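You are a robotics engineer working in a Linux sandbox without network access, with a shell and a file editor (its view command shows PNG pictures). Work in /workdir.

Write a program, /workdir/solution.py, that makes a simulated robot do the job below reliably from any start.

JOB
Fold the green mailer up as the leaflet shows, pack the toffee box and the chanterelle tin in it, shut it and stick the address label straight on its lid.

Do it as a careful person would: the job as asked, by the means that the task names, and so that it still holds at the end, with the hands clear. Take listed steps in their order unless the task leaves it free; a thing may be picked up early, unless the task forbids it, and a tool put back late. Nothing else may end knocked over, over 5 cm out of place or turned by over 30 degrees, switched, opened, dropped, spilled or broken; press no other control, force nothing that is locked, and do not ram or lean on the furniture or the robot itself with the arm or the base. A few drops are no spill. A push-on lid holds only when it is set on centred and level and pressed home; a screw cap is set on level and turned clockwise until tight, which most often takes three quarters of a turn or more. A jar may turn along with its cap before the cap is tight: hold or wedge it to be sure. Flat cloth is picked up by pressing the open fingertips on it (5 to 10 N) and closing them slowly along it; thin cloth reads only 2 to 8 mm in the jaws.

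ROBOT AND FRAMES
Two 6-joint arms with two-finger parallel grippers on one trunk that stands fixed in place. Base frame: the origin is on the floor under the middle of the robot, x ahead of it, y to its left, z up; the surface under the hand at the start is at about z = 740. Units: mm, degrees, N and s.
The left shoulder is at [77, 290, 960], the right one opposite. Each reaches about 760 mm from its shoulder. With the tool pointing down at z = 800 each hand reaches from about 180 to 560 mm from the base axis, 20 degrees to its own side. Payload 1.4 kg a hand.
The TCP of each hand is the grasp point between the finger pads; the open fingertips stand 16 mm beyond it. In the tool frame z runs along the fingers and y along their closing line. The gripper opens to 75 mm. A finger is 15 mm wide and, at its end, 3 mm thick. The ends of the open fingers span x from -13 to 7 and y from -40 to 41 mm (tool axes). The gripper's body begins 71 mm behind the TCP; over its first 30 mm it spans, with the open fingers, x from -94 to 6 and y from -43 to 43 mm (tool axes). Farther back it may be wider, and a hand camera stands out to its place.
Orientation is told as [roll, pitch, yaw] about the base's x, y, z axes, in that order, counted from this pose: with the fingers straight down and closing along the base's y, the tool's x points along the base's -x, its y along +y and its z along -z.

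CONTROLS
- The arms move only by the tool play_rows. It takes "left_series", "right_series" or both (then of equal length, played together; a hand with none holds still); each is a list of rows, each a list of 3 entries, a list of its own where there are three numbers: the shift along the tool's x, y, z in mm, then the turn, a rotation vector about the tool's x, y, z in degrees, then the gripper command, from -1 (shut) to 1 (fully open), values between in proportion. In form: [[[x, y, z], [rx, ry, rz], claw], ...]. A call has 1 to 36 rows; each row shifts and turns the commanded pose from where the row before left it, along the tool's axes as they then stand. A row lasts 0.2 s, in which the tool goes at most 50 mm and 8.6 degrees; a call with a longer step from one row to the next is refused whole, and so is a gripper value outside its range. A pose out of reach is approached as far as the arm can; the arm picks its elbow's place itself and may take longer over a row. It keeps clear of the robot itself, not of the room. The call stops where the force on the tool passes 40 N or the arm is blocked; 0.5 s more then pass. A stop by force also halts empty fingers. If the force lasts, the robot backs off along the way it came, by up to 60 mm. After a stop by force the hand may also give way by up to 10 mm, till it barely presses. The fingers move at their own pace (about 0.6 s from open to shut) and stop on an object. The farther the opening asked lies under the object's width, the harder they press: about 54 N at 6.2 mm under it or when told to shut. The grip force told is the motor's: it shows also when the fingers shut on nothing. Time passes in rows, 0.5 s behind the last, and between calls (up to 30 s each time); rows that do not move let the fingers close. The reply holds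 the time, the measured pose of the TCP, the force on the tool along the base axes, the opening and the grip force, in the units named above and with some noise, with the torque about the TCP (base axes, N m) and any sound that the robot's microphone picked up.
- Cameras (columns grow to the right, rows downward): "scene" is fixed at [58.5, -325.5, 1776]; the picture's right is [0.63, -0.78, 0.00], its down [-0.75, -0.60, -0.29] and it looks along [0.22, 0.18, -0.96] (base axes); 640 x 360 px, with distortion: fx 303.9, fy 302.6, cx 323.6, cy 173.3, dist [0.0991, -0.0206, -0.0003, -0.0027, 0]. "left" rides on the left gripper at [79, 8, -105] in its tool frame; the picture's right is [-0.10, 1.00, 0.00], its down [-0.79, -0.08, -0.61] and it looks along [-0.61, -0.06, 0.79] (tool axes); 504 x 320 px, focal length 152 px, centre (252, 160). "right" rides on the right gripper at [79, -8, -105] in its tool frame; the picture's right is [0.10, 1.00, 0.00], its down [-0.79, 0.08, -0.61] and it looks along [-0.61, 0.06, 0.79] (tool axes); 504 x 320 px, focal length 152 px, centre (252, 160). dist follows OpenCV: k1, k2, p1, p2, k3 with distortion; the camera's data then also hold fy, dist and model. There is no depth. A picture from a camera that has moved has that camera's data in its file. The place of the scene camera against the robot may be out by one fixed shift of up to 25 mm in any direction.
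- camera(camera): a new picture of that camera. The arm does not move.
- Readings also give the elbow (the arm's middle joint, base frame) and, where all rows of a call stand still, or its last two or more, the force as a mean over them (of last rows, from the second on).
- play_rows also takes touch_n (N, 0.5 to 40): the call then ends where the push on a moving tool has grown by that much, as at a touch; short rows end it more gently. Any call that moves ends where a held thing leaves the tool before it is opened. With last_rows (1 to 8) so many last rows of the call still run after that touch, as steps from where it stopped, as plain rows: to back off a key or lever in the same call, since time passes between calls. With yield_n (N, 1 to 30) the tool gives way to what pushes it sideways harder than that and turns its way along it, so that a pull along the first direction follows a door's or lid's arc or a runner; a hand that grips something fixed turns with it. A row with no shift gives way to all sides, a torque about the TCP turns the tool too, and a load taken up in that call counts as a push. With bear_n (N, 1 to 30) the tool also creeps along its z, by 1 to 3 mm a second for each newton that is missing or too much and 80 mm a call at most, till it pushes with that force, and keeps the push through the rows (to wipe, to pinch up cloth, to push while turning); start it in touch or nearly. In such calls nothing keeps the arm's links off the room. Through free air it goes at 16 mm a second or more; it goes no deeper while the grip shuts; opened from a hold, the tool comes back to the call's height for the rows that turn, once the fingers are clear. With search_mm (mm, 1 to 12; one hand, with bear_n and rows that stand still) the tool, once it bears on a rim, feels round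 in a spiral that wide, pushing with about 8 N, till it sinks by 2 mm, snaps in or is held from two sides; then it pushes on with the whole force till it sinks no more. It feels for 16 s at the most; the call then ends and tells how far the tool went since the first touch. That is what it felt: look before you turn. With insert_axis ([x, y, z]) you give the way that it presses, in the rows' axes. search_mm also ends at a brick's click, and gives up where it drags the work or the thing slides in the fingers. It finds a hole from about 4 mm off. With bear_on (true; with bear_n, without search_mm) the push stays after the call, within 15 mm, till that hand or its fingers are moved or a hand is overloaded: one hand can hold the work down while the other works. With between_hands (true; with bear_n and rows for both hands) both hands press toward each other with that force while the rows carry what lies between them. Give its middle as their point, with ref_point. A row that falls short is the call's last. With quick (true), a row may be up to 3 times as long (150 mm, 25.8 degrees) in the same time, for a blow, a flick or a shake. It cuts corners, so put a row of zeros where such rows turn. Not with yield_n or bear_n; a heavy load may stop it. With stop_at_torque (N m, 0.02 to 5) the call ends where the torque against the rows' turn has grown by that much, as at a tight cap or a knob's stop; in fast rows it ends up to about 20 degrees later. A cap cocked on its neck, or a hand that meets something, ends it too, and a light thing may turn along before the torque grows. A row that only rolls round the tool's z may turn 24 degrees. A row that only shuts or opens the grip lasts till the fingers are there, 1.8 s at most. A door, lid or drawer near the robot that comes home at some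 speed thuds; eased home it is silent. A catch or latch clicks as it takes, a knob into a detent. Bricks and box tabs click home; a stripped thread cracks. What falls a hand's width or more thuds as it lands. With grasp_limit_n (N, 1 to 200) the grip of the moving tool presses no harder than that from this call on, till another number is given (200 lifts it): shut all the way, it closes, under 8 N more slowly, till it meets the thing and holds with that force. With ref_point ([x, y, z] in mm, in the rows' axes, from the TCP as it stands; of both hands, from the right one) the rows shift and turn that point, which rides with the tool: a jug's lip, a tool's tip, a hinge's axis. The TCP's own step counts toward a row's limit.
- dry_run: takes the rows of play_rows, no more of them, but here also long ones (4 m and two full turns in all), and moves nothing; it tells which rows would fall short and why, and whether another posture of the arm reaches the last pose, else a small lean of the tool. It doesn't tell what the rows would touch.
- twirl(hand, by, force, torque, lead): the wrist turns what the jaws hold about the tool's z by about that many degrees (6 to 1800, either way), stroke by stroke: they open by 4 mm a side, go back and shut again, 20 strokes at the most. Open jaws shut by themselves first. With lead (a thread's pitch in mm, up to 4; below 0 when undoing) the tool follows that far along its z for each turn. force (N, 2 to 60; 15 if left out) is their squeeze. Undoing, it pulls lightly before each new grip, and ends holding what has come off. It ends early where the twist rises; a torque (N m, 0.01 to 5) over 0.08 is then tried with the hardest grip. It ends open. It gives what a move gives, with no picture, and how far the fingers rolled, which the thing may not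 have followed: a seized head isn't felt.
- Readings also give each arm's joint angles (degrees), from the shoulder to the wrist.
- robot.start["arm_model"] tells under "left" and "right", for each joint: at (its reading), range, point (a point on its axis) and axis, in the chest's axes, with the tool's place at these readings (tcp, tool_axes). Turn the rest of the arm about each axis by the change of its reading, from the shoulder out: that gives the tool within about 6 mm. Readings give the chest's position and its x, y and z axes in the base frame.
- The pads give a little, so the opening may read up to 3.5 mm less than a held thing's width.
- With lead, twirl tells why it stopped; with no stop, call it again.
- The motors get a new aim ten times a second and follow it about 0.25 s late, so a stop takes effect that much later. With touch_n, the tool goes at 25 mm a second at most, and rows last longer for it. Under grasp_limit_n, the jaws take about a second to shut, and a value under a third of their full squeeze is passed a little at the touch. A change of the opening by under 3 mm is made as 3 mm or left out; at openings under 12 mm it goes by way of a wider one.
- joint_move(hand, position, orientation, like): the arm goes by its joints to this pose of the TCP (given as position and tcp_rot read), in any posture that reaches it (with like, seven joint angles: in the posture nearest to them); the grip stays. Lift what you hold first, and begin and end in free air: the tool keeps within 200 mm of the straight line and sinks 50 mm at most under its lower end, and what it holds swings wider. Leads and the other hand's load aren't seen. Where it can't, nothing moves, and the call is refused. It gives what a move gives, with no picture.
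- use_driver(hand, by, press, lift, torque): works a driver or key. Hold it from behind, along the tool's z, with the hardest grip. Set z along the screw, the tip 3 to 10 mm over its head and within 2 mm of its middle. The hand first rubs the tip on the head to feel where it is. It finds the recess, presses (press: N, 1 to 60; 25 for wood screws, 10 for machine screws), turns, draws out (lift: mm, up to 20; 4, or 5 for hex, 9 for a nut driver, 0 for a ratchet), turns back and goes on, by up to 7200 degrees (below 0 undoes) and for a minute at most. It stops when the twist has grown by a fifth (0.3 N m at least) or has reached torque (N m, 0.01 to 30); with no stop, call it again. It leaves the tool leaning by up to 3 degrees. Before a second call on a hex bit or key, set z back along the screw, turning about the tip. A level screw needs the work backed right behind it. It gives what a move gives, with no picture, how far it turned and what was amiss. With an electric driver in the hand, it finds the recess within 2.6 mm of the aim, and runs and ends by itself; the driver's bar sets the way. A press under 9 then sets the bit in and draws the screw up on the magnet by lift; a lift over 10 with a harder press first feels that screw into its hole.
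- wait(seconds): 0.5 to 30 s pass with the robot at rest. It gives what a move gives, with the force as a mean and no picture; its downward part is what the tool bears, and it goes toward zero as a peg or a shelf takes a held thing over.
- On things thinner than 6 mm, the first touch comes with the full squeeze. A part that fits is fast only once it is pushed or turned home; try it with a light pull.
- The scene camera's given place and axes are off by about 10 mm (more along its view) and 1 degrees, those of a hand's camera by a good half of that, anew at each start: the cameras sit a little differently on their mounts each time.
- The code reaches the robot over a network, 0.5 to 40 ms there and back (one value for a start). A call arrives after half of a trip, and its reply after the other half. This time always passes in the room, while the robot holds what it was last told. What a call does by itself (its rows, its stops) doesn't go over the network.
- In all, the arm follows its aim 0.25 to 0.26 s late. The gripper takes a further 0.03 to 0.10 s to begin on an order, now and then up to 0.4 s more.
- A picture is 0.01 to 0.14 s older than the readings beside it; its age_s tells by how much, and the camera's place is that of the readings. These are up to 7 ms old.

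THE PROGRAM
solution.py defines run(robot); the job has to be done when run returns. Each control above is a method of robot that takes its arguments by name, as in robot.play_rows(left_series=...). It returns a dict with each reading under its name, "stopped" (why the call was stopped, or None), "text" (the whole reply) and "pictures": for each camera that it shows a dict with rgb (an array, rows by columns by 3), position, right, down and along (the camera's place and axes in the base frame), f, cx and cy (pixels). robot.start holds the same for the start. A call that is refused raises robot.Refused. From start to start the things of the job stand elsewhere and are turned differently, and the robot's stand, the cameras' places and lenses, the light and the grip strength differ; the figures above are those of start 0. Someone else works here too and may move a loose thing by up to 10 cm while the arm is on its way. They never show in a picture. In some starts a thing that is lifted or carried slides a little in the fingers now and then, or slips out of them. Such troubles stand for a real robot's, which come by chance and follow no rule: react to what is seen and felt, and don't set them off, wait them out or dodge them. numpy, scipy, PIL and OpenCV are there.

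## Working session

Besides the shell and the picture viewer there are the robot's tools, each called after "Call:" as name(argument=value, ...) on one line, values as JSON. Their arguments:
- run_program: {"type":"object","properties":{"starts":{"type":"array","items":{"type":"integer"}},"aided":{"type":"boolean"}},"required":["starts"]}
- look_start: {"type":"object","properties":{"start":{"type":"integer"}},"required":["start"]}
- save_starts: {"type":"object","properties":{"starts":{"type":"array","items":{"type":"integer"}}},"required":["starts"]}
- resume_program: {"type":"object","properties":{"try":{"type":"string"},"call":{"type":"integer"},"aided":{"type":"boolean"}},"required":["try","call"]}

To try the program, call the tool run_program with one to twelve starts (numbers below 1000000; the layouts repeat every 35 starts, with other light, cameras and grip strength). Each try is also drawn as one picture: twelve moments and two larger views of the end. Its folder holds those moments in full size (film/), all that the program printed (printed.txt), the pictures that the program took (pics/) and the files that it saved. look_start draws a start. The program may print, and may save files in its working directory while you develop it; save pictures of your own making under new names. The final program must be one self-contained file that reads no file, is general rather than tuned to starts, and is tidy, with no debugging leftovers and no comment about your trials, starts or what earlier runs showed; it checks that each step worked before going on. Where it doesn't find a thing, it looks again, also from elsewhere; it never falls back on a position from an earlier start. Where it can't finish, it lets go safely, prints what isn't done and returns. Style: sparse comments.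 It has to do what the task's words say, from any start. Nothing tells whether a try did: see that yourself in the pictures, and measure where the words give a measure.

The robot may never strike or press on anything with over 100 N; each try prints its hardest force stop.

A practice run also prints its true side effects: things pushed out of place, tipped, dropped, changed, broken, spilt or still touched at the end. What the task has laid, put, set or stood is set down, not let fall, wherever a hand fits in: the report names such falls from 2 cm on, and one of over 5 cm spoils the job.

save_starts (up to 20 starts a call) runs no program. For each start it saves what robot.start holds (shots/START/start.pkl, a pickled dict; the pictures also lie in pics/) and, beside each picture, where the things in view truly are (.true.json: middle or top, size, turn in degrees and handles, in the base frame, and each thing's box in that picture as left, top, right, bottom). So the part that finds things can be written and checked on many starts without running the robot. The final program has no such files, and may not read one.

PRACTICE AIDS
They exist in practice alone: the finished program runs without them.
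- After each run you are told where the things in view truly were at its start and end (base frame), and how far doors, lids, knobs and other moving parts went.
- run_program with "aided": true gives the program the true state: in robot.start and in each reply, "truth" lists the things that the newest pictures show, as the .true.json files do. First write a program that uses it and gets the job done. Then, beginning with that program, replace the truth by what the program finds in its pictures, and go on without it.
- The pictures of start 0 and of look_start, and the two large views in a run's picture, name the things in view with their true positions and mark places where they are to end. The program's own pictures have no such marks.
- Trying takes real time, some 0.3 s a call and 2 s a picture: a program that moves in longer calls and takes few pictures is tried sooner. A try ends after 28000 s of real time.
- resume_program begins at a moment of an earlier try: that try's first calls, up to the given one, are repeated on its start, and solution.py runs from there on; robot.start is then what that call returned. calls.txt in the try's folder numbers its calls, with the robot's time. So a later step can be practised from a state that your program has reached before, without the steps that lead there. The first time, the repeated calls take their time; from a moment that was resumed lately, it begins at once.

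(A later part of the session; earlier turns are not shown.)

```bash
cd /workdir; cat src/a_base.py
```

```text
"""Fold the green mailer, pack it, shut it and stick the address label on its lid."""
from collections import namedtuple

import cv2
import numpy as np
from scipy.ndimage import map_coordinates
from scipy.spatial import cKDTree
from scipy.spatial.transform import Rotation

TABLE = 740.0
X, Y, Z = np.eye(3)
POINTING_DOWN = np.diag([-1.0, 1.0, -1.0])
TIP = np.array([1.5, 0.0, 16.0])
OPEN = 75.0
JOINT_STIFFNESS = np.array([400, 360, 300, 14, 14, 11.0])  # N m / rad
PLATFORM_FRONT, PLATFORM_BOTTOM, PLATFORM_TOP = 162, 785, 850


class GiveUp(Exception):
    pass


# ---------------------------------------------------------------- geometry

def vec(*values):
    return np.array(values, float)


def sin(deg):
    return np.sin(np.radians(deg))


def cos(deg):
    return np.cos(np.radians(deg))


def wrap(deg):
    return (deg + 180) % 360 - 180


def norm(v):
    return np.linalg.norm(v, axis=-1)


def turn(axis, deg=None):
    """Rotation about an axis; without an angle the axis is a rotation vector in degrees."""
    length = norm(axis)
    if length < 1e-9:
        return np.eye(3)
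    x, y, z = np.asarray(axis) / length
    cross = np.array([[0, -z, y], [z, 0, -x], [-y, x, 0]])
    deg = length if deg is None else deg
    return np.eye(3) + sin(deg) * cross + (1 - cos(deg)) * cross @ cross


def rotvec(R):
    return Rotation.from_matrix(R).as_rotvec(degrees=True)


def grid(*axes):
    return np.stack(np.meshgrid(*axes, indexing="ij"), -1).reshape(-1, len(axes))


def block(xs, ys, zs):
    return grid(xs, ys, zs).astype(float)


Pose = namedtuple("Pose", "p R gap force")


def pose(at, pitch=0, lean=0, yaw=0, gap=0, force=(0, 0, 0), finger=0):
    """A fingertip pose, told for the left hand; the right hand takes its mirror image.

    The tip leads away from the robot by pitch and toward the other hand by lean; yaw swings
    the camera outward. With finger = -1 or 1 the place is that of one finger, not the middle.
    """
    axis = vec(np.tan(np.radians(pitch)), -np.tan(np.radians(lean)), -1)
    tilt = turn(np.cross(-Z, axis), np.degrees(np.arccos(1 / norm(axis))))
    R = tilt @ turn(Z, -yaw) @ POINTING_DOWN
    return Pose(vec(*at) - finger * gap / 2 * R[:, 1], R, gap, vec(*force))


def shifted(p, by, **changes):
    return p._replace(p=p.p + by, **changes)


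class Frame:
    def __init__(self, origin, R):
        self.origin, self.R = origin, R

    @classmethod
    def on_table(cls, x, y, heading, height=0):
        return cls(vec(x, y, TABLE + height), turn(Z, heading))

    @property
    def heading(self):
        return np.degrees(np.arctan2(self.R[1, 0], self.R[0, 0]))

    @property
    def place(self):
        return vec(*self.origin[:2], self.heading)

    def world(self, points):
        return np.asarray(points, float) @ self.R.T + self.origin

    def local(self, points):
        return (np.asarray(points, float) - self.origin) @ self.R

    def sub(self, at=(0, 0, 0), axis=Z, deg=0):
        return Frame(self.world(at), self.R @ turn(axis, deg))

    def put(self, poses, side=1):
        m = vec(1, side, 1)
        return [Pose(self.world(p.p * m), self.R @ (p.R * np.outer(m, m)), p.gap, self.R @ (p.force * m))
                for p in poses]


BASE = Frame.on_table(0, 0, 0)


def camera_frame(picture):
    axes = np.array([picture[name] for name in ("right", "down", "along")]).T
    return Frame(vec(*picture["position"]), Rotation.from_matrix(axes).as_matrix())


def gripper_parts(gap):
    """Corners of the gripper's convex parts, in the tool's axes from the fingertip."""
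    outline = [(-3.5, 16, 2.5), (-13, 4, 5), (-30, -15, 10), (-52, -41, 19), (-91, -53, 27)]
    parts = [np.vstack([block([x, 7], [s * gap / 2, s * min(gap / 2 + thick, 62)], [z]) for x, z, thick in pair])
             for s in (1, -1) for pair in (outline[:4], outline[3:])]
    parts += [block([-94, 8], [-48, 48], [-62, -90]), block([-73, -13], [-30, 30], [-90, -200]),
              block([0, 80], [-8, 8], [-110, -124]), block([72, 100], [-22, 22], [-100, -128])]
    return [part - TIP for part in parts]


def gripper_points(poses):
    clouds = []
    for p in poses:
        corners = np.vstack([np.vstack([part, (part + np.roll(part, 1, 0)) / 2, (part + np.roll(part, 4, 0)) / 2])
                             for part in gripper_parts(p.gap)])
        clouds.append(corners @ p.R.T + p.p)
    return np.vstack(clouds)


# -------------------------------------------------------------------- arms

class Arm:
    """Kinematics of one arm, with the joint and camera offsets found by calibration."""

    def __init__(self, start, name):
        self.name, self.side = name, 1 if name == "left" else -1
        model, chest = start["arm_model"][name], np.array(start["chest position"])
        used = [0, 1, 3, 4, 5, 6]
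        points, axes = np.array(model["point"])[used] + chest, np.array(model["axis"])[used]
        tcp, R = np.array(model["tcp"]) + chest, np.array(model["tool_axes"]).T
        wrist = points[5] + axes[5] * ((points[4] - points[5]) @ axes[5])
        self.base = points[0] * (1, 1, 0)
        self.shoulder = vec(norm((points[1] - self.base)[:2]), 0, points[1][2])
        self.links = norm(np.diff([points[1], points[2], points[3], wrist], axis=0))
        self.hand = (tcp - wrist) @ R + TIP
        self.limits = np.tile([-360.0, 360.0], (6, 1))
        now = self.inverse(tcp + R @ TIP, R)[0]
        sense = np.sign((self.forward(now)[3] * axes).sum(1))[:, None]
        span = np.array(model["range"])[used] - np.array(model["at"])[used, None]
        self.limits = np.sort(now[:, None] + sense * span)
        self.offsets, self.mount, self.stand = np.zeros(6), np.zeros(6), Frame(np.zeros(3), np.eye(3))
        self.read(start)
        self.command, self.goal = self.reading, self.now
        tip, R = self.reading
        camera = camera_frame(start["pictures"][name])
        self.seat = Frame((camera.origin - tip) @ R, R.T @ camera.R)

    def forward(self, q):
        """Fingertip, tool axes, joint places and joint axes at these angles."""
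        swing = turn(Z, q[0])
        places = [self.base, self.base + swing @ self.shoulder]
        for length, slope in zip(self.links, np.cumsum(q[1:4])):
            places.append(places[-1] + swing @ vec(sin(slope), 0, cos(slope)) * length)
        wrist = swing @ turn(Y, slope)
        R = wrist @ turn(X, q[4]) @ turn(Z, q[5])
        axes = [Z] + [swing[:, 1]] * 3 + [wrist[:, 0], R[:, 2]]
        return places[-1] + R @ self.hand, R, np.array(places + places[-1:]), np.array(axes)

    def inverse(self, p, R):
        """Joint angles and their least distance from a limit; takes stacks of poses too."""
        w = p - R @ self.hand - self.base
        swing = np.arctan2(w[..., 1], w[..., 0])
        c, s = np.cos(swing)[..., None], np.sin(swing)[..., None]
        ahead, across = c * R[..., 0, :] + s * R[..., 1, :], c * R[..., 1, :] - s * R[..., 0, :]
        slope = np.arctan2(ahead[..., 2], R[..., 2, 2]) % (2 * np.pi)
        a, b, last = self.links
        r = norm(w[..., :2]) - self.shoulder[0] - last * np.sin(slope)
        z = w[..., 2] - self.shoulder[2] - last * np.cos(slope)
        bend = np.arccos(np.clip((r * r + z * z - a * a - b * b) / (2 * a * b), -1, 1))
        upper = np.arctan2(r, z) - np.arctan2(b * np.sin(bend), a + b * np.cos(bend))
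        q = np.degrees(np.stack([swing, upper, bend, slope - upper - bend, -np.arcsin(across[..., 2].clip(-1, 1)),
                                 np.arctan2(across[..., 0], across[..., 1])], -1))
        margin = np.minimum(q - self.limits[:, 0], self.limits[:, 1] - q).min(-1)
        return q, np.minimum(margin, (a + b - np.hypot(r, z)) / 2)

    def solve(self, p, R):
        """Motor angles that truly bring the fingertip to this pose, and their margin."""
        q, margin = self.inverse(self.stand.local(p), self.stand.R.T @ R)
        q = q - self.offsets
        return q, np.minimum(margin, np.minimum(q - self.limits[:, 0], self.limits[:, 1] - q).min(-1))

    def margin(self, poses):
        return self.solve(np.array([p.p for p in poses]), np.array([p.R for p in poses]))[1].min()

    def aim(self, goal):
        """Motor angles for a pose, wound up so that the soft joints push with its force."""
        q = self.solve(goal.p, goal.R)[0]
        tip, _, places, axes = self.forward(q)
        return q + np.degrees(np.cross(axes, (tip - places) / 1000) @ goal.force / JOINT_STIFFNESS)

    def true_pose(self, q):
        tip, R = self.forward(q + self.offsets)[:2]
        return Pose(self.stand.world(tip), self.stand.R @ R, self.gap, np.zeros(3))

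    @property
    def now(self):
        return self.true_pose(self.joints)

    def read(self, reply):
        R = Rotation.from_euler("xyz", reply[self.name + "_tcp_rot"], degrees=True).as_matrix() @ POINTING_DOWN
        self.reading = np.array(reply[self.name + "_position"]) + R @ TIP, R
        self.joints = self.inverse(*self.reading)[0]
        self.gap = reply[self.name + "_finger_gap"]

    def eased(self, poses):
        """The poses, tilted as little as brings them well within reach."""
        out = np.mean([p.p for p in poses], 0) - self.base
        tries = [[p._replace(R=turn(np.cross(out, Z), deg) @ p.R) for p in poses]
                 for deg in sorted(range(-30, 55, 5), key=abs)]
        return max(tries, key=lambda t: min(self.margin(t), 10))

    def hull(self):
        """Convex parts of the gripper and the arm where they are now."""
        p = self.now
        joints = self.stand.world(self.forward(self.joints + self.offsets)[2][1:5])
        cube = block([-42, 42], [-42, 42], [-42, 42])
        return ([part @ p.R.T + p.p for part in gripper_parts(self.gap)]
                + [np.vstack([a + cube, b + cube]) for a, b in zip(joints, joints[1:])])


class Hands:
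    """Plays fingertip poses on both arms and keeps track of what they were last told."""

    def __init__(self, robot):
        self.robot = robot
        self.left, self.right = self.arms = [Arm(robot.start, name) for name in ("left", "right")]
        self.heard = ""

    def update(self, reply):
        for arm in self.arms:
            arm.read(reply)
        self.heard += "".join(line for line in reply.get("text", "").splitlines() if line.startswith("heard"))
        return reply

    def other(self, arm):
        return self.right if arm is self.left else self.left

    def wait(self, seconds):
        self.update(self.robot.wait(seconds=seconds))

    def go(self, arm, poses, step=15, **options):
        return self.play({arm: self.straight(arm, poses, step)}, **options)

    def go_both(self, paths, step=15):
        return self.play({arm: self.straight(arm, poses, step) for arm, poses in paths.items()})

    def travel(self, paths):
        """Moves through free air, joint by joint, so that the way is always within reach."""
        return self.play({arm: self.by_joints(arm, poses) for arm, poses in paths.items()})

    def grip(self, arm, gap, **options):
        return self.go(arm, [arm.goal._replace(gap=gap)], **options)

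    def settle(self, arm, goal):
        """Goes to a pose in free air and takes up what the joints' friction leaves over."""
        self.go(arm, [goal], 8)
        self.go(arm, [shifted(goal, np.clip(goal.p - arm.now.p, -6, 6))], 8)

    @staticmethod
    def between(start, end, step):
        spin = rotvec(start[1].T @ end[1])
        n = int(max(norm(end[0] - start[0]) / step, norm(spin) / 6.5)) + 1
        return [(start[0] + (end[0] - start[0]) * t, start[1] @ turn(spin * t)) for t in np.arange(1, n + 1) / n]

    def straight(self, arm, poses, step):
        path, last = [], arm.command
        for arm.goal in poses:
            end = arm.forward(arm.aim(arm.goal))[:2]
            path += [(*p, arm.goal.gap) for p in self.between(last, end, step)]
            last = end
        return path

    def by_joints(self, arm, poses):
        path, last = [], arm.command
        for arm.goal in poses:
            q0, q1 = arm.inverse(*last)[0], arm.aim(arm.goal)
            n = int(np.abs((q1 - q0) * (1.5, 1.5, 1.5, 1, 1, 1)).max() / 5) + 1
            for q in np.linspace(q0, q1, n + 1)[1:]:
                path += [(*p, arm.goal.gap) for p in self.between(last, arm.forward(q)[:2], 36)]
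                last = path[-1][:2]
        return path

    @staticmethod
    def rows(arm, path):
        rows, (p0, R0) = [], arm.command
        for p, R, gap in path:
            shift = ((p - R @ TIP) - (p0 - R0 @ TIP)) @ R0
            rows.append([shift.tolist(), rotvec(R0.T @ R).tolist(), float(np.clip(gap / OPEN * 2 - 1, -1, 1))])
            p0, R0 = p, R
        return rows

    def play(self, paths, **options):
        """Plays the paths together; False if a hand was stopped for good or fell short."""
        for _ in range(4):
            n = max(map(len, paths.values()))
            paths = {arm: path + path[-1:] * (n - len(path)) for arm, path in paths.items()}
            for first in range(0, n, 36):
                part = {arm: path[first:first + 36] for arm, path in paths.items()}
                series = {arm.name + "_series": self.rows(arm, path) for arm, path in part.items()}
                reply = self.update(self.robot.play_rows(**series, **options))
                for arm, path in part.items():
                    arm.command = path[-1][:2]
                short = "short by" in reply["text"]
                if reply["stopped"] or short:
                    break
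            else:
                return True
            # After a stop the robot counts further rows from where the hands are.
            for arm in self.arms if reply["stopped"] else part:
                arm.command = arm.reading
            if short or "left the tool" not in reply["stopped"]:
                return False
            done = first + np.argmin(sum(norm([p[0] - arm.reading[0] for p in path]) for arm, path in part.items()))
            paths = {arm: self.between_rows(arm, path[done:]) for arm, path in paths.items()}
            for arm in set(self.arms) - set(paths):
                paths[arm] = self.straight(arm, [arm.goal], 15)
        return False

    def between_rows(self, arm, path):
        return [(*p, path[0][2]) for p in self.between(arm.command, path[0], 15)] + path[1:]
```

```bash
cd /workdir; cat src/b_vision.py
```

```text
# -------------------------------------------------------------- the mailer
# Its frame: origin under the middle of the floor, x toward the lid, y to the left.

HALF_DEPTH, HALF_WIDTH, WALL = 56.5, 93, 61
LID_DEPTH, LID_HALF_WIDTH, LID_HEIGHT = 110.5, 82.5, 64
TUCK_HINGE, TUCK = 228, 52


def mailer_panels():
    """name: (parent, point on the hinge, hinge axis, outline in the flat blank)"""
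    def both(half):
        return half + [(x, -y) for x, y in half[::-1]]

    panels = {
        "floor": (None, None, None, both([(-56.5, 93), (56.5, 93)])),
        "front": ("floor", (-56.5, 0), Y, both([(-117.5, 90), (-56.5, 90)])),
        "back": ("floor", (56.5, 0), -Y, both([(56.5, 90), (117.5, 90)])),
        "lid": ("back", (117.5, 0), -Y, both([(117.5, 82.5), (228, 82.5)])),
        "tuck": ("lid", (228, 0), -Y, both([(228, 78), (262, 78), (271, 75.5), (277.5, 69), (280, 60)])),
    }
    ear = [(59, 90), (59, 140.5), (99.5, 140.5), (114.5, 115.5), (114.5, 90)]
    wing = [(119.5, 82.5), (122.5, 96), (129.5, 108), (144, 122.5), (163, 133), (201.5, 133), (218.5, 82.5)]
    for hand, s in (("left ", 1), ("right ", -1)):
        for name, parent, hinge, outline in (
                ("front ear", "front", 90, [(-x, y) for x, y in ear]),
                ("back ear", "back", 90, ear),
                ("wing", "lid", 82.5, wing),
                ("outer", "floor", 93, [(-57, 93), (57, 93), (57, 154), (-57, 154)]),
                ("ridge", hand + "outer", 154, [(-53.5, 154), (53.5, 154), (53.5, 161), (-53.5, 161)]),
                ("inner", hand + "ridge", 161, [(-53.5, 161), (53.5, 161), (51.5, 220.5), (-51.5, 220.5)])):
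            panels[hand + name] = (parent, (0, s * hinge), s * X, [(x, s * y) for x, y in outline])
    return panels


PANELS = mailer_panels()


def lifted(points, z):
    return np.c_[points, np.broadcast_to(z, len(points))].astype(float)


def border(outline, spacing=6):
    """Points along an outline, and its direction at each."""
    corners = np.array(outline, float)
    points, directions = [], []
    for a, b in zip(corners, np.roll(corners, -1, 0)):
        n = max(1, int(norm(b - a) / spacing))
        points.append(a + (b - a) * ((np.arange(n) + 0.5) / n)[:, None])
        directions.append(np.tile((b - a) / norm(b - a), (n, 1)))
    return np.vstack(points), np.vstack(directions)


def interior(outline, spacing=24):
    corners = np.array(outline, np.float32)
    points = grid(*[np.linspace(a + 3, b - 3, int((b - a) / spacing) + 1) for a, b in zip(corners.min(0), corners.max(0))])
    return points[[cv2.pointPolygonTest(corners, tuple(map(float, p)), False) > 0 for p in points]]


BORDERS = {name: border(panel[3]) for name, panel in PANELS.items()}
INTERIORS = {name: interior(panel[3]) for name, panel in PANELS.items()}
SLABS = {name: np.vstack([lifted(panel[3], z) for z in (-1.5, 1.5)]) for name, panel in PANELS.items()}


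def panel_frames(frame, folds):
    frames = {"floor": frame.sub((0, 0, 1.5))}
    for name, (parent, hinge, axis, _) in list(PANELS.items())[1:]:
        frames[name] = frames[parent]
        if folds.get(name):
            R, point = turn(axis, folds[name]), vec(*hinge, 0)
            frames[name] = Frame(frames[parent].world(point - R @ point), frames[parent].R @ R)
    return frames


def card_points(frame, folds, rim=True):
    return np.vstack([f.world(lifted(BORDERS[name][0][::2] if rim else INTERIORS[name], 0))
                      for name, f in panel_frames(frame, folds).items()])


# ------------------------------------------------------------------ vision

class View:
    """A picture from a hand's camera."""

    def __init__(self, hands, arm):
        picture = hands.robot.camera(camera=arm.name)["pictures"][arm.name]
        told = camera_frame(picture)
        R = told.R @ arm.seat.R.T
        self.arm, self.joints = arm, arm.inverse(told.origin - R @ arm.seat.origin, R)[0]
        self.focal, self.centre = picture["f"], vec(picture["cx"], picture["cy"]) - 0.5
        self.rgb = cv2.GaussianBlur(picture["rgb"].astype(np.float32), (0, 0), 0.7)
        self.red = self.rgb[..., 0]
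        self.size = vec(*self.red.shape[::-1])
        self.locate()
        self.hidden = cv2.dilate(self.paint(arm.hull()[:6] + hands.other(arm).hull()), np.ones((5, 5), np.uint8)) > 0
        # Colours are told against the table's, which takes out the light and the camera's cast.
        seen = self.rgb[~self.hidden & (self.paint([block([200, 620], [-450, 450], [TABLE])]) > 0)]
        seen = seen if len(seen) > 500 else self.rgb.reshape(-1, 3)
        self.table = np.median(seen[seen[:, 0] >= np.percentile(seen[:, 0], 70)], axis=0)
        self.log = np.log((self.rgb + 6) / (self.table + 6))
        self.green = self.log[..., 1] - self.log[..., 0]
        self.card = np.where(self.green > 0.33, 1.0, np.where(self.red > 0.35 * self.table[0], -1.0, 0.0))
        self.card[self.hidden & (self.card < 0)] = 0

    def locate(self):
        hand = self.arm.true_pose(self.joints)
        seat, mount = self.arm.seat, self.arm.mount
        self.in_hand = Frame(seat.origin + mount[:3], turn(mount[3:]) @ seat.R)
        self.camera = Frame(hand.p + hand.R @ self.in_hand.origin, hand.R @ self.in_hand.R)

    def pixels(self, points, camera=None):
        q = (camera or self.camera).local(points)
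        return q[..., :2] / np.maximum(q[..., 2:], 10) * self.focal + self.centre

    def on_plane(self, pixels, height):
        rays = lifted((pixels - self.centre) / self.focal, 1) @ self.camera.R.T
        return self.camera.origin + rays * (TABLE + height - self.camera.origin[2]) / np.minimum(rays[:, 2:], -0.05)

    @staticmethod
    def sample(image, pixels, order=1):
        return map_coordinates(image, [pixels[..., 1], pixels[..., 0]], order=order, cval=0)

    def paint(self, parts, scale=1):
        """Mask of convex parts, each given by its corners."""
        mask = np.zeros((self.size[::-1] * scale).astype(int), np.uint8)
        for part in parts:
            if self.camera.local(part)[:, 2].max() > 20:
                corners = np.clip((self.pixels(part) + 0.5) * scale - 0.5, -9000, 9000) * 16
                cv2.fillConvexPoly(mask, cv2.convexHull(corners.astype(np.int32)), 1, shift=4)
        return mask

    def from_above(self, image, points):
        q = self.pixels(points).astype(np.float32)
        q[self.sample(self.hidden, q, 0) > 0] = -9
        return cv2.remap(image, q[..., 0], q[..., 1], cv2.INTER_LINEAR, borderValue=(np.nan,) * 3)

    def overlap(self, frame, folds):
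        mask = self.paint([f.world(SLABS[name]) for name, f in panel_frames(frame, folds).items()])
        return self.card[mask > 0].sum()

    def silhouette(self, frames):
        """Points of the card's rim that stand against the background, with their normals in the picture."""
        mask = self.paint([f.world(SLABS[name]) for name, f in frames.items()], 2)
        points, normals = {}, [np.zeros((0, 2))]
        for name, (along, direction) in BORDERS.items():
            under, over, onward = (self.pixels(frames[name].world(lifted(p, z)))
                                   for p, z in ((along, -1.5), (along, 1.5), (along + direction, 1.5)))
            n = (onward - over)[:, ::-1] * (1, -1) / (norm(onward - over)[:, None] + 1e-9)
            n *= np.sign(((over - over.mean(0)) * n).sum(1))[:, None]
            upper = ((over - under) * n).sum(1) > 0
            q = np.where(upper[:, None], over, under)
            good = (q > 3).all(1) & (q < self.size - 4).all(1) & (self.sample(self.hidden, q, 0) == 0)
            for distance in (-2.5, 1.2, 2.5, 4):
                good &= (self.sample(mask, (q + n * distance + 0.25) * 2) > 0) == (distance < 0)
            if good.any():
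                points[name] = lifted(along, np.where(upper, 1.5, -1.5))[good]
                normals.append(n[good])
        return points, np.vstack(normals)

    def edges(self, q, normals, reach, label=False):
        """How far along its normal the edge lies from each point, and whether one is there."""
        t = np.arange(-reach - 3, reach + 3.01, 0.5)
        line = q[:, None] + normals[:, None] * t[None, :, None]
        red = self.sample(self.red, line) / self.table[0]
        if label:
            inside, red = red[:, 2:-10] > 0.55, -red
        else:
            green = self.sample(self.green, line)
            inside = (green[:, 1:-11] > 0.33) & (green[:, 11:-1] < 0.3) & (red[:, 11:-1] > 0.42)
        rise, t = (red[:, 8:-4] - red[:, 4:-8]) * inside, t[6:-6]
        best = (np.minimum(rise, 0.33) * np.exp(-0.5 * (t / reach) ** 2) + rise * 0.02).argmax(1)
        weight = np.maximum(red[:, 7:-5] - red[:, 5:-7], 0) ** 2 * (np.abs(t - t[best][:, None]) <= 2)
        return (weight * t).sum(1) / (weight.sum(1) + 1e-9), rise[np.arange(len(q)), best] > 0.11


def fit_edges(match, start, spread, reaches):
    """Robust fit of a model to edges. match(x, reach) gives a projection function and the edges it met."""
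    x, spread = np.array(start, float), np.array(spread, float)
    for reach in reaches:
        project, distance, found = match(x, reach)
        if found.sum() < 8:
            return x, 0, 0
        here = project(x)
        J = np.array([(project(x + step) - here) / 0.05 for step in np.eye(len(x)) * 0.05]).T
        change = np.zeros(len(x))
        for i in range(8):
            error = distance - J @ change
            weight = found / (1 + (error / max(0.6, reach * 0.7 ** (i + 1))) ** 2)
            change = np.linalg.solve(J.T @ (J * weight[:, None]) + np.diag(4 / spread ** 2),
                                     J.T @ (weight * distance) - 4 * (x - start) / spread ** 2)
        x += change
    close = (found > 0) & (np.abs(error) < 1.5)
    return x, close.sum(), close.mean()


def card_matcher(views, state):
    """For fit_edges; state(x) gives the frames of the mailer's panels."""
    def match(x, reach):
        frames = state(x)
        rims = [(view, *view.silhouette(frames)) for view in views]
        rims = [rim for rim in rims if rim[1]]

        def pixels(x):
            frames = state(x)
            return [view.pixels(np.vstack([frames[name].world(p) for name, p in points.items()]))
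                    for view, points, _ in rims]

        def project(x):
            return np.concatenate([(q * rim[2]).sum(1) for q, rim in zip(pixels(x), rims)])

        met = [view.edges(q, normals, reach) for q, (view, _, normals) in zip(pixels(x), rims)]
        distance, found = np.hstack(met) if met else np.zeros((2, 0))
        return project, distance + 0.3, found
    return match


def search(maps, points, weights, xs, ys, headings):
    """The place, out of those given, where a pattern of weighted points best fits the views' maps."""
    places, best = lifted(grid(xs, ys), 0), (-np.inf, None)
    for heading in headings:
        placed = points @ turn(Z, heading).T + places[:, None]
        score = sum(view.sample(image, view.pixels(placed), 0) @ weights for view, image in maps)
        best = max(best, (score.max(), (*places[score.argmax(), :2], heading)))
    return np.array(best[1], float)


def search_near(maps, points, weights, near, shift, spin, steps):
    offsets = np.linspace(-1, 1, steps)
    return search(maps, points, weights, near[0] + shift * offsets, near[1] + shift * offsets,
                  near[2] + spin * offsets[::2])


def find_card(views, folds, near=None):
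    points = card_points(BASE, folds, rim=False)
    pattern = [(view, view.card) for view in views], points, np.ones(len(points))
    if near is None:
        near = search(*pattern, np.arange(240, 700, 20), np.arange(-300, 400, 20), range(-180, 180, 10))
    else:
        near = search_near(*pattern, near, 120, 40, 21)
    return search_near(*pattern, near, 20, 8, 13)


def fit_card(views, place, folds):
    """Place and fold angles from the edges, with the number and share of rim points that agree."""
    names = [name for name in folds if name.split()[-1] not in ("ridge", "inner")]

    def angles(x):
        return {**folds, **dict(zip(names, x[3:]))}

    match = card_matcher(views, lambda x: panel_frames(Frame.on_table(*x[:3]), angles(x)))
    x, count, share = fit_edges(match, [*place, *(folds[name] for name in names)],
                                [12, 12, 5] + [7] * len(names), (12, 9, 6, 4, 3, 2))
    return x[:3], angles(x), count, share


def scan_fold(views, frame, folds, name, angles):
    """The angle of one fold that best covers the green; the expected one where the views cannot tell."""
    def score(angle):
        cover = sum(view.overlap(frame, {**folds, name: angle}) for view in views)
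        return cover - 1.5 * min(abs(angle - folds[name]), 40)
    return max([folds[name], *angles], key=score)


GOODS = {"toffee box": (110, 45, 18), "chanterelle tin": (90, 52, 18)}


def coloured(view, name):
    red, green, blue = np.moveaxis(view.log, -1, 0)
    if name == "toffee box":
        return (red - green > 0.35) & (red - blue > 0.2) & (green - blue < 0.3) & (red > -1.5)
    return (green - blue > 0.24) & (red - green > -0.03) & (red - green < 0.55) & (red > -0.9)


def find_good(views, name):
    """Its footprint is where the coloured outline, cast on its top and on the table, overlaps."""
    length, width, height = GOODS[name]
    best = (28, None)
    for view in views:
        mask = cv2.morphologyEx(coloured(view, name).astype(np.uint8), cv2.MORPH_CLOSE, np.ones((5, 5)))
        for contour in cv2.findContours(mask, cv2.RETR_EXTERNAL, cv2.CHAIN_APPROX_NONE)[0]:
            rim = contour[:, 0].astype(float)
            if len(rim) < 30 or (rim < 1).any() or (rim > view.size - 2).any():
                continue
            hull = cv2.convexHull(contour)[:, 0].astype(float)
            area, shape = cv2.intersectConvexConvex(*(view.on_plane(hull, z)[:, :2].astype(np.float32) for z in (0, height)))
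            if area < 0.6 * length * width:
                continue
            (x, y), (a, b), angle = cv2.minAreaRect(shape)
            error = abs(max(a, b) - length) + abs(min(a, b) - width) + norm(view.camera.origin - (x, y, TABLE)) / 40
            error += 5 * view.sample(view.hidden, rim, 0).any()
            if error < best[0] and 170 < x < 800 and -350 < y < 750:
                best = error, Frame.on_table(x, y, angle + 90 * (b > a))
    return best[1]


LABEL_LENGTH, LABEL_WIDTH, TAB, FEEDER_HEIGHT = 114, 76, 24, 75


def label_rim(inset):
    x, y = LABEL_LENGTH / 2 - inset, LABEL_WIDTH / 2 - inset
    return border([(-x, -y), (x, -y), (x, y), (-x, y)], 5)


def fit_label(views, frame_of, start, spread, beyond):
    """Fits the label's bright outline, from beyond on toward its far end, against a darker ground."""
    points, along = (a[label_rim(0)[0][:, 0] > beyond] for a in label_rim(0))
    points, outward = lifted(points, 0), lifted(along[:, ::-1] * (1, -1), 0)

    def match(x, reach):
        def pixels(x, p=points):
            return np.array([view.pixels(frame_of(x).world(p)) for view in views])
        q = pixels(x)
        run = pixels(x, points + lifted(along, 0)) - q
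        n = run[..., ::-1] * (1, -1) / norm(run)[..., None]
        n *= np.sign(((pixels(x, points + outward) - q) * n).sum(-1))[..., None]
        seen = np.array([(view.sample(~view.hidden, p, 0) > 0) for view, p in zip(views, q)])
        distance, found = np.hstack([view.edges(p[s], m[s], reach, True) for view, p, m, s in zip(views, q, n, seen)])
        return lambda x: (pixels(x) * n).sum(-1)[seen], distance, found
    return fit_edges(match, start, spread, (5, 4, 3, 2, 2))


def find_label(views):
    """The label's frame on the feeder, x pointing away from the tab; None if it is not seen."""
    inner, outer = label_rim(9)[0][::2], label_rim(-9)[0][::2]
    outer = outer[outer[:, 0] > -25]
    pattern = ([(view, np.where(view.hidden, 0, np.clip(view.red / view.table[0] * 5 - 3, -1, 1))) for view in views],
               lifted(np.vstack([inner, outer]), TABLE + FEEDER_HEIGHT),
               np.r_[np.full(len(inner), 1 / len(inner)), np.full(len(outer), -1 / len(outer))])
    near = search(*pattern, np.arange(190, 720, 9), np.arange(-600, -80, 9), range(-70, 71, 10))
    near = search_near(*pattern, near, 12, 9, 13)
    place, count, share = fit_label(views, lambda x: Frame.on_table(*x, FEEDER_HEIGHT), near, (8, 8, 5), -28)
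    return Frame.on_table(*place, FEEDER_HEIGHT) if count > 30 and share > 0.7 else None


def bare_table(views, spots):
    """Share of the sightings in which each spot has the colour of the table or of what lies on it."""
    votes = np.zeros((2, len(spots)))
    for view in views:
        level = view.log.mean(2)
        plain = (np.abs(view.log - level[..., None]).max(2) < 0.09) & (level > -0.3)
        lying = sum(cv2.dilate(coloured(view, name).astype(np.uint8), np.ones((9, 9))) for name in GOODS) > 0
        q = view.pixels(spots)
        seen = (view.sample(~view.hidden, q, 0) > 0) & (norm(spots - view.camera.origin) < 600)
        votes += [seen * view.sample(plain | lying | (view.card > 0), q, 0), seen]
    return votes[0] / np.maximum(votes[1], 1)


def fingertips(views):
    """Pixels of both open fingertips: what stays dark in all of one hand's pictures."""
    light = np.max([view.rgb.max(2) / view.table.max() for view in views], axis=0)
    tips = []
    for x, y in np.round(views[0].pixels(FINGER_CORNERS, views[0].in_hand)).astype(int):
        patch = cv2.resize(light[y - 22:y + 26, x - 20:x + 20], None, fx=4, fy=4, interpolation=cv2.INTER_CUBIC)
        dark = patch < (np.percentile(patch, 5) + np.percentile(patch, 70)) / 2
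        labels = cv2.connectedComponents(dark.astype(np.uint8))[1]
        rows, columns = np.nonzero(labels == np.bincount(labels[dark]).argmax())
        apex = vec(columns[rows < rows.min() + 4].mean(), rows.min())
        tips.append((apex + 0.5) / 4 - 0.5 + (x - 20, y - 22))
    return np.array(tips)


FINGER_CORNERS = np.array([[4.5, -39.8, 0], [4.5, 39.8, 0]])


def calibrate(arms, views, place):
    """Fits joint offsets, camera mounts and the robot's stance to pictures of the flat blank."""
    own = [[view for view in views if view.arm is arm] for arm in arms]
    tips = np.concatenate([fingertips(group).ravel() for group in own])

    def state(x):
        for arm, errors in zip(arms, x[6:].reshape(2, 12)):
            arm.offsets, arm.mount = errors[:6], errors[6:]
            arm.stand = Frame(vec(0, 0, TABLE + x[3]) - turn(vec(*x[4:6], 0)) @ (Z * TABLE), turn(vec(*x[4:6], 0)))
        for view in views:
            view.locate()
        return panel_frames(Frame.on_table(*x[:3]), {})

    def tip_pixels():
        return np.concatenate([g[0].pixels(FINGER_CORNERS, g[0].in_hand).ravel() for g in own])

    def match(x, reach):
        project, distance, found = card_matcher(views, state)(x, reach)
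        return (lambda x: np.r_[project(x), tip_pixels()],
                np.r_[distance, tips - tip_pixels()], np.r_[found, np.full(len(tips), 30)])

    start = np.r_[place, 4, 0, 1, np.zeros(24)]
    spread = [30, 30, 8, 4, 0.4, 0.7] + [1.5, 1, 1, 3, 2, 3, 5, 5, 5, 0.5, 0.5, 0.5] * 2
    x, _, share = fit_edges(match, start, spread, (28, 22, 16, 12, 8, 5, 3, 2, 2))
    state(x)
    return x[:3], share
```

```bash
cd /workdir; cat src/c_moves.py; cat src/d_plan.py; cat src/e_job.py; cat dev/build.py
```

```text
# --------------------------------------------------------------- the moves
# Told for the left hand, in the mailer's frame unless another is given.

LEFT, RIGHT = 1, -1
LOCAL = Frame(np.zeros(3), np.eye(3))
SIDEWAYS = LOCAL.sub((0, 30, 0), Z, -90)


class Stroke:
    """One piece of handwork: through the air to hover, then enter, work and leave."""

    def __init__(self, side, hover, enter, work=(), leave=(), frame=LOCAL, step=12):
        self.side, self.step = side, step
        self.hover, self.enter, self.work, self.leave = (frame.put(p, side) for p in (hover, enter, work, leave))
        self.poses = self.hover + self.enter + self.work + self.leave


def level(y, z, lean, push=0, down=0, pitch=0):
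    return pose((0, y, z), pitch, lean, force=(0, -push, -down))


def behind(hinge, angle, radius, lean, force=0, pitch=0):
    """The finger behind a wall that stands at this angle, pushing it on."""
    return level(hinge + radius * cos(angle) + 4 * sin(angle), radius * sin(angle) - 4 * cos(angle), lean,
                 force * sin(angle), -force * cos(angle), pitch)


def hold_down(side, y, lean):
    return Stroke(side, [level(y, 70, lean)], [level(y, 25, lean)],
                  [level(y, 8, lean), level(y, 3, lean, 0, 5), level(y, 3, lean, 0, 12), level(y, 3, lean, 2, 22)],
                  [level(y, 3, lean), level(y + 5, 85, lean)], SIDEWAYS, 8)


def nudge(side, hinge, length):
    """Lifts a flat flap by friction on its edge, so that it keeps a gap for a finger."""
    def lifting(angle, push):
        return level(hinge + 2 + length * cos(angle), 2 + length * sin(angle), min(-12, -2 - angle), push)

    edge = hinge + length
    return Stroke(side, [level(edge + 19, 60, -5)],
                  [level(edge + out, z, -12, push, down)
                   for out, z, push, down in ((18, 25, 0, 0), (7, 4, 0, 0), (7, 0, 0, 5), (2, 0, 3, 5), (2, 0, 11, 5))],
                  [lifting(angle, 11) for angle in np.linspace(0, 27, 8)[1:]],
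                  [lifting(18, 6.6), lifting(9, 3.3), lifting(4, 0), level(edge + 18, 15, -12)], SIDEWAYS)


FRONT_HOLD, FRONT_NUDGE = hold_down(LEFT, 18, 45), nudge(RIGHT, HALF_DEPTH, WALL)
FRONT_RAISE = Stroke(
    RIGHT, [level(135, 40, 35)], [level(135, 15, 35), level(124.5, 2, 35), level(112.5, 2, 35)],
    [behind(HALF_DEPTH, angle, 52, 35, 4) for angle in (20, 40, 60, 80, 100, 120, 135, 146)],
    [behind(HALF_DEPTH, *spec) for spec in ((120, 52, 35, 2), (95, 52, 35), (70, 55, 35))] + [level(106, 95, 20)],
    SIDEWAYS, 15)
TUCK_HOLD, TUCK_NUDGE = hold_down(RIGHT, -170, 45), nudge(LEFT, TUCK_HINGE, TUCK)
BACK_HOLD = hold_down(RIGHT, 12, 15)
BACK_RAISE = Stroke(
    LEFT, [level(297, 40, 35)], [level(297, 15, 35), level(286.5, 2, 35), level(270.5, 2, 35)],
    [behind(HALF_DEPTH, *spec) for spec in (
        (15, 210, 35, 1), (30, 205, 45, 1), (45, 200, 60, 1), (60, 185, 63, 1), (72, 130, 63, 2), (78, 80, 58, 3),
        (85, 46, 55, 5), (105, 44, 50, 7), (120, 44, 48, 9), (135, 44, 45, 11), (146, 44, 45, 13))],
    [behind(HALF_DEPTH, *spec) for spec in ((140, 46, 45, 6), (120, 48, 48, 3), (95, 48, 52), (70, 48, 58))]
    + [level(147, 35, 55), level(235, 60, 40), level(260, 130, 15)], SIDEWAYS, 15)


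def pinch_front(side):
    def at(x, y, z, gap, down=0):
        return pose((x, y, z), 0, 40, 90, gap, (0, 0, -down))
    return Stroke(side, [at(-62, 85, 95, 36)], [at(-60, 45, 29, 36)], [at(-60, 45, 29, 0), at(-HALF_DEPTH, 45, 29, 0, 8)],
                  [at(-HALF_DEPTH, 45, 29, 36), at(-60, 90, 105, 36)], step=15)


def fold_ear(side, end, angle=0):
    """end: 1 for the back ear, -1 for the front one; angle: how it stands."""
    def at(angle, force=0, radius=38):
        return pose((end * (HALF_DEPTH - radius * sin(angle - 10)), 90 + radius * cos(angle - 10), 13),
                    np.interp(angle, [45, 120], [15, 30]) if end > 0 else 30, np.interp(angle, [-40, 20], [52, 45]),
                    force=(-end * force * cos(angle), -force * sin(angle), 0))

    first = min(angle, 0) - 22
    return Stroke(side, [at(first)._replace(p=vec(end * (82 - 0.6 * first), 175, 50))], [at(first - 3, 0, 70), at(first)],
                  [at(a, 2) for a in np.linspace(first + 15, 142, 12)],
                  [at(110, 1), at(90, 0, 42), at(70, 0, 52), at(90)._replace(p=vec(0, 150, 50))], step=15)


def slip_under(side):
    return Stroke(side, [level(245, 45, 35, pitch=10)], [level(238, 6, 35, pitch=10), level(207, 5, 35, pitch=10)])


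def roll_wall(side):
    """Raises the outer wall, rolls the inner one over it with the open jaws and squeezes the two."""
    def rolling(angle, lean, gap):
        return pose((0, 89 - 42 * sin(angle) + 5 * cos(angle), WALL + 42 * cos(angle) + 5 * sin(angle)), 30, lean, 0, gap,
                    (0, -3 * cos(angle), -3 * sin(angle)), finger=-1)

    return Stroke(
        side, [],
        [behind(HALF_WIDTH, angle, 105, lean, force, pitch) for angle, pitch, lean, force in (
            (15, 10, 35, 1), (30, 10, 40, 1), (45, 15, 50, 1), (60, 20, 50, 1), (75, 25, 45, 1), (90, 30, 35, 2))],
        [rolling(*spec) for spec in ((0, 35, 15), (5, 33, 30), (10, 30, 45), (15, 27, 60), (20, 24, 74), (30, 20, 74),
                                     (45, 15, 74), (60, 10, 74), (75, 5, 74), (90, 0, 74), (100, 0, 74))]
        + [pose((0, y, z), 30, gap=74, force=(0, 0, -3), finger=-1) for y, z in ((50, 45), (53, 32), (54, 20))]
        + [pose((0, 89.5, 20), 30, gap=40)],
        [pose((0, 89.5, 20), 30, gap=40), pose((-10, 89.5, 85), 25, gap=40)], step=8)


def press_ridge(side):
    def at(z, down=0):
        return pose((-10, 89.5, z), 25, force=(0, 0, -down))
    return Stroke(side, [at(90)], [at(LID_HEIGHT)], [at(LID_HEIGHT, 20)], [at(95)], step=5)


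SIDE_HOLD = Stroke(LEFT, [pose((-10, 89.5, 90), 30, gap=45)], [pose((0, 89.5, 30), 30, gap=45)],
                   [pose((0, 89.5, 30), 30), pose((0, 89.5, 30), 30, -3, force=(0, 0, -6))],
                   [pose((0, 89.5, 30), 30, gap=45), pose((-10, 89.5, 95), 30, gap=45)], step=15)


def lay_in(tilt, height, gap):
    def at(x, y, z, gap=0, down=0):
        return pose((x, y, z), 0, tilt, 90, gap, (0, 0, -down))
    return Stroke(LEFT, [at(-10, 220, 110)], [at(-5, 0, 95)], [at(0, 0, height + 20), at(0, 0, height + 8, down=2)],
                  [at(0, 0, height + 8, gap), at(0, 0, 100, gap)])


def lid_frame(angle):
    """z runs up the lid, x out of its top; angle 0 is upright, 90 shut."""
    return LOCAL.sub((HALF_DEPTH, 0, 62.5), Y, -angle)


LID_WORK = 15


def at_lid_side(x, y, z, gap=0, force=(0, 0, 0), finger=0):
    return pose((x, y, z), 0, 66, 90, gap, force, finger)


def grab_lid(angle):
    """Takes the lid by its side and swings it from this angle to where its flaps are folded."""
    lid = lid_frame(angle)
    swing = zip(np.linspace(angle, LID_WORK, 8), [0] + [2] * 6 + [8])
    return Stroke(RIGHT, lid.put([pose((10, 150, 60), 15, 60, 90, 70)]),
                  lid.put([pose((10, 110, 50), 8, 64, 90, 70), at_lid_side(8, 68, 42, 70), at_lid_side(0, 68, 42, 30),
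                           at_lid_side(0, 68, 42)]),
                  [lid_frame(a).put([at_lid_side(0, 68, 42, force=(0, 0, -down))])[0] for a, down in swing],
                  lid_frame(LID_WORK).put([at_lid_side(0, 68, 42, 40), at_lid_side(0, 165, 80, 40)]), step=15)


def curling(angle, radius, force):
    """Inner finger's place across and beyond a lid flap's hinge, its push, and the opening that clears the lid."""
    force *= np.interp(angle, [-10, 15, 100, 130], [0, 1, 1, 0.7])
    return (4 * cos(angle) - radius * sin(angle), radius * cos(angle) + 4 * sin(angle),
            -force * cos(angle), -force * sin(angle), 60 if angle <= 90 else min(60, radius * sin(angle) + 22))


def fold_tuck():
    def at(angle, radius=40, force=7.5):
        x, z, fx, fz, gap = curling(angle, radius, force)
        return pose((x, 20, LID_DEPTH + z), 5, 12, 90, gap, (fx, 0, fz), finger=-1)

    return Stroke(LEFT, [pose((30, 30, 180), 5, 12, 90, 60, finger=-1)], [at(angle) for angle in range(-30, 136, 15)],
                  [pose((-8, 20, 80), 5, 12, 90, 28), pose((-1.5, 20, 76), 5, 12, 90)],
                  [pose((-1.5, 20, 78), 5, 12, 90, 60), at(120, 40, 1), at(90, 40, 0), at(60, 50, 0),
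                   pose((-20, 60, 170), 5, 12, 90, 60, finger=-1)], lid_frame(LID_WORK), 10)


def fold_wing(side):
    def at(angle, radius, force):
        x, y, fx, fy, gap = curling(angle, radius, force)
        return at_lid_side(x, LID_HALF_WIDTH + y, 43, gap, (fx, fy, 0), finger=-1)

    return Stroke(side, [at_lid_side(40, 165, 70, 50, finger=-1)],
                  [at_lid_side(38, 118, 43, 50, finger=-1)]
                  + [at(angle, np.interp(angle, [70, 130], [38, 28]), 5) for angle in range(-15, 136, 15)],
                  [at_lid_side(-6, 60, 43, 24), at_lid_side(-1.5, 57, 43), at_lid_side(-1.5, 57, 43, force=(0, 0, -8))],
                  [at(150, 25, 0), at(120, 25, 0), at(90, 25, 0), pose((-25, 150, 70), 10, 60, 90, 50, finger=-1)],
                  lid_frame(LID_WORK), 10)


def steer_tuck():
    """A finger at the front wall that stops the box from sliding, then guides the tuck flap inside."""
    def at(*p):
        return Pose(vec(*p), turn(X, -40) @ pose(p, 36, 0, 90).R, 0, np.zeros(3))
    return Stroke(LEFT, [at(-95, 70, 100)], [at(-72, 5, 40), at(-60, 5, 35)],
                  [at(-68, 10, 55), at(-64, 20, 84), at(-47, 20, 82)], [at(-70, 35, 84), at(-100, 100, 120)], step=10)


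def push_lid():
    def at(angle, force):
        lid = lid_frame(angle)
        return pose(lid.world((7, 0, np.interp(angle, [20, 55, 70, 85], [85, 65, 65, 85]))), 0, 50, 15, 0, -force * lid.R[:, 0])
    return Stroke(RIGHT, [pose((100, 130, 170), 15, 45)], [at(-15, 0)] + [at(a, 4) for a in (10, 30, 45, 57)],
                  [at(62, 4), at(67, 4)], [at(78, 3), at(85, 3), at(90, 3), at(90, 12)], step=10)


def peel(pitch, yaw):
    """In the label's frame: the near finger bends the tab up, the jaws take it and draw the label off."""
    def at(x, z, gap):
        return pose((TAB - LABEL_LENGTH / 2 + x, 0, z), pitch, 0, yaw, gap, finger=-np.sign(yaw))
    return Stroke(RIGHT, [at(-42, 70, 60)], [at(-38, -18, 60), at(-18, -18, 60)],
                  [at(-14, -8, 50), at(-10, 0, 35), at(-6, 5, 20), at(-4, 7, 10), at(-3, 7, 0)],
                  [at(-3, 20, 0), at(10, 50, 0), at(35, 85, 0), at(35, 130, 0)], step=5)


LABEL_PLACE = vec(0, -19, LID_HEIGHT)


def lay_label(yaw, far_edge=(0, 0, 97)):
    """far_edge: the middle of the label's far edge, in the tool's axes from the fingertip."""
    R = LOCAL.put([pose((0, 0, 0), 25, 0, yaw)], RIGHT)[0].R
    touch = (LABEL_PLACE + X * LABEL_LENGTH / 2 - R @ far_edge) * (1, -1, 1)

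    def at(x, z, gap=0):
        return pose((touch[0] + x, touch[1], LID_HEIGHT + z), 25, 0, yaw, gap)

    high = touch[2] - LID_HEIGHT
    return Stroke(RIGHT, [at(0, high + 30)], [at(0, high + 8), at(0, high - 3)],
                  [at(-10, 75), at(-24, 53), at(-36, 32), at(-44, 17)],
                  [at(-44, 17, 16), at(-58, 11, 16), at(-66, 9, 16), at(-90, 9, 16), at(-110, 70, 16)], step=4)


def on_lid(x, y, z, down=0):
    return pose((x, y, LID_HEIGHT + z), 0, 55, 90, force=(0, 0, -down))


BOX_HOLD = Stroke(LEFT, [on_lid(45, 130, 60)], [on_lid(45, 80, 10)], [on_lid(45, 80, 0, 15)], [on_lid(45, 80, 40)], step=8)


def wipe(y):
    return Stroke(LEFT, [on_lid(45, y, 40)], [on_lid(45, y, 5), on_lid(45, y, 0, 8)], [on_lid(-50, y, 0, 8)],
                  [on_lid(-50, y, 40)], step=10)


# ------------------------------------------------------- where to do the work

def both_sides(**angles):
    return {f"{hand} {name.replace('_', ' ')}": angle for name, angle in angles.items() for hand in ("left", "right")}


WALLS_UP = {"front": 83, "back": 80, "lid": -27, "tuck": 10}
EARS_IN = {**WALLS_UP, **both_sides(front_ear=85, back_ear=85)}
LOCKED = both_sides(outer=90, ridge=90, inner=90)
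TRAY = {**EARS_IN, **LOCKED, "front": 90, "back": 89}
SHUT = {**TRAY, **both_sides(wing=90), "lid": 90, "tuck": 90}

Stage = namedtuple("Stage", "strokes folds headings carrier")
FACING = range(-45, 46, 5)
STAGES = {
    "walls": Stage([FRONT_HOLD, FRONT_NUDGE, FRONT_RAISE, TUCK_HOLD, TUCK_NUDGE, BACK_HOLD, BACK_RAISE, pinch_front(LEFT)],
                   {}, range(70, 111, 5), None),
    "right ears": Stage([fold_ear(RIGHT, 1), fold_ear(RIGHT, -1), pinch_front(LEFT), pinch_front(RIGHT)],
                        WALLS_UP, FACING, pinch_front(LEFT)),
    "left side": Stage([fold_ear(LEFT, 1), fold_ear(LEFT, -1), slip_under(LEFT), roll_wall(LEFT), SIDE_HOLD, pinch_front(RIGHT)],
                       EARS_IN, FACING, pinch_front(RIGHT)),
    "right side": Stage([slip_under(RIGHT), roll_wall(RIGHT), SIDE_HOLD],
                        {**TRAY, "right outer": 0, "right ridge": 0, "right inner": 0}, FACING, SIDE_HOLD),
    "lid": Stage([SIDE_HOLD, lay_in(15, 3, 60), grab_lid(-27), fold_tuck(), fold_wing(LEFT), fold_wing(RIGHT),
                  steer_tuck(), push_lid()], TRAY, FACING, SIDE_HOLD),
}


def placed(points, places):
    """Points of a frame on the table, for each of the frame's places (x, y, heading)."""
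    return np.swapaxes(spins(places) @ points.T, 1, 2) + lifted(places[:, :2], TABLE)[:, None]


def spins(places):
    return Rotation.from_rotvec(places[:, 2:] * Z, degrees=True).as_matrix()


def box_distance(points, low, high):
    beyond = np.maximum(low - points, points - high)
    return norm(np.maximum(beyond, 0)) + np.minimum(beyond.max(-1), 0)


def thinned(points, cell=14):
    return points[np.unique(np.round(points / cell), axis=0, return_index=True)[1]]


def interpolated(keys, spacing=(15, 15, 6)):
    parts = [np.linspace(a, b, int(np.abs((b - a) / spacing).max()) + 2)[1:] for a, b in zip(keys, keys[1:])]
    return np.vstack([keys[0], *parts])


class Site:
    """Rates places for the mailer by the arms' reach and by the room left to all that stands around."""

    def __init__(self, arms, label, far):
        self.arms, self.label, self.far = arms, label, far

    def room(self, points, feeder=True):
        rooms = [self.far - points[..., 0], points[..., 0] - 70,
                 box_distance(points, (-200, -430, PLATFORM_BOTTOM), (PLATFORM_FRONT, 430, PLATFORM_TOP)) - 15]
        if feeder:
            local = self.label.local(points)
            rooms += [box_distance(local, (-35, -60, -200), (87, 60, 0)), box_distance(local, (-57, -38, -4), (0, 38, 4))]
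        return np.min(rooms, axis=(0, -1))

    def reach(self, moves, places):
        margins = [self.arms[side].solve(placed(np.array([p.p for p in poses]), places),
                                         spins(places)[:, None] @ np.array([p.R for p in poses]))[1].min(1)
                   for side, poses in moves]
        return np.min(margins, axis=0)

    @staticmethod
    def cloud(moves, folds):
        points = np.vstack([card_points(LOCAL, folds)] + [gripper_points(poses) for _, poses in moves])
        return thinned(points[(points[:, 2] < 125) | (points[:, 0] > 100)])

    def rate(self, moves, folds, places):
        score = 2 * np.minimum(self.reach(moves, places), 10)
        cloud = self.cloud(moves, folds)
        for part in np.array_split(np.arange(len(places)), len(places) // 100 + 1):
            score[part] += np.minimum(self.room(placed(cloud, places[part])), 20)
        return score

    def choose(self, stage, previous=None):
        moves = [(stroke.side, stroke.poses) for stroke in stage.strokes]
        places = grid(np.arange(350, 500, 12.0), np.arange(-200, 261, 15.0), stage.headings)
        liking = -np.abs(places - (385, -100, np.median(stage.headings))) @ (0.015, 0.012, 0.06)
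        shortlist = np.argsort(-2 * np.minimum(self.reach(moves, places), 10) - liking)[:2500]
        places, score = places[shortlist], self.rate(moves, stage.folds, places[shortlist]) + liking[shortlist]
        if stage.carrier:
            best = np.argsort(-score)[:150]
            places, carry = places[best], [(stage.carrier.side, stage.carrier.work[-1:])]
            way = [self.rate(carry, stage.folds, previous + (places - previous) * t) for t in (0.2, 0.4, 0.6, 0.8)]
            score = score[best] + np.min(way, axis=0) - 0.005 * norm(places - previous)
        return places[score.argmax()]

    def route(self, start, goal, folds, centre):
        """Places from start to goal, turning about the given point of the card where there is room."""
        def middles(places, sign):
            return places + sign * (spins(places) @ centre)

        rim, best = card_points(LOCAL, folds)[::2], (np.inf, None)
        spin = wrap(goal[2] - start[2])
        first, last = middles(np.array([start, goal]), 1)
        for heading in start[2] + spin, start[2] + spin - np.copysign(360, spin):
            end = vec(*last[:2], heading)
            vias = [[vec(x, y, start[2]), vec(x, y, heading)] for x, y in grid(range(320, 461, 15), range(-150, 281, 20))]
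            for via in [[], *vias]:
                path = interpolated([first, *via, end])
                points = placed(rim, middles(path, -1))
                rooms = self.room(points)
                cost = (20 * max(0, min(18, rooms[0], rooms[-1]) - rooms.min()) + np.maximum(18 - rooms, 0).mean()
                        + len(path) + 0.3 * points[..., 1].max())
                best = min(best, (cost, middles(path, -1)), key=lambda option: option[0])
        return best[1]


# ----------------------------------------------------------------- the job

SURVEY = [pose(*spec, gap=OPEN) for spec in (
    ((300, 140, 220), 0, 0, 0), ((290, 300, 190), -5, 0, 0), ((420, 360, 170), 0, 0, -30),
    ((470, 300, 160), 10, -15, 45), ((480, 230, 140), 25, 10, 100), ((420, 280, 130), 0, 48, 88),
    ((330, 220, 130), 5, 40, 20), ((420, 130, 140), 40, 10, 10), ((330, 170, 150), 0, 0, 45))]


class Job:
    def __init__(self, robot):
        self.hands = Hands(robot)
        self.left, self.right = self.hands.arms
        self.mailer, self.folds = None, {}

    def survey(self):
        views = []
        for p in SURVEY:
            self.hands.travel({arm: BASE.put([p], arm.side) for arm in self.hands.arms})
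            views += [View(self.hands, arm) for arm in self.hands.arms]
        return views
import glob
s=''.join(open(f).read() for f in sorted(glob.glob('/workdir/src/*.py')))
open('/workdir/main.py','w').write(s.rstrip()+'\n')
```

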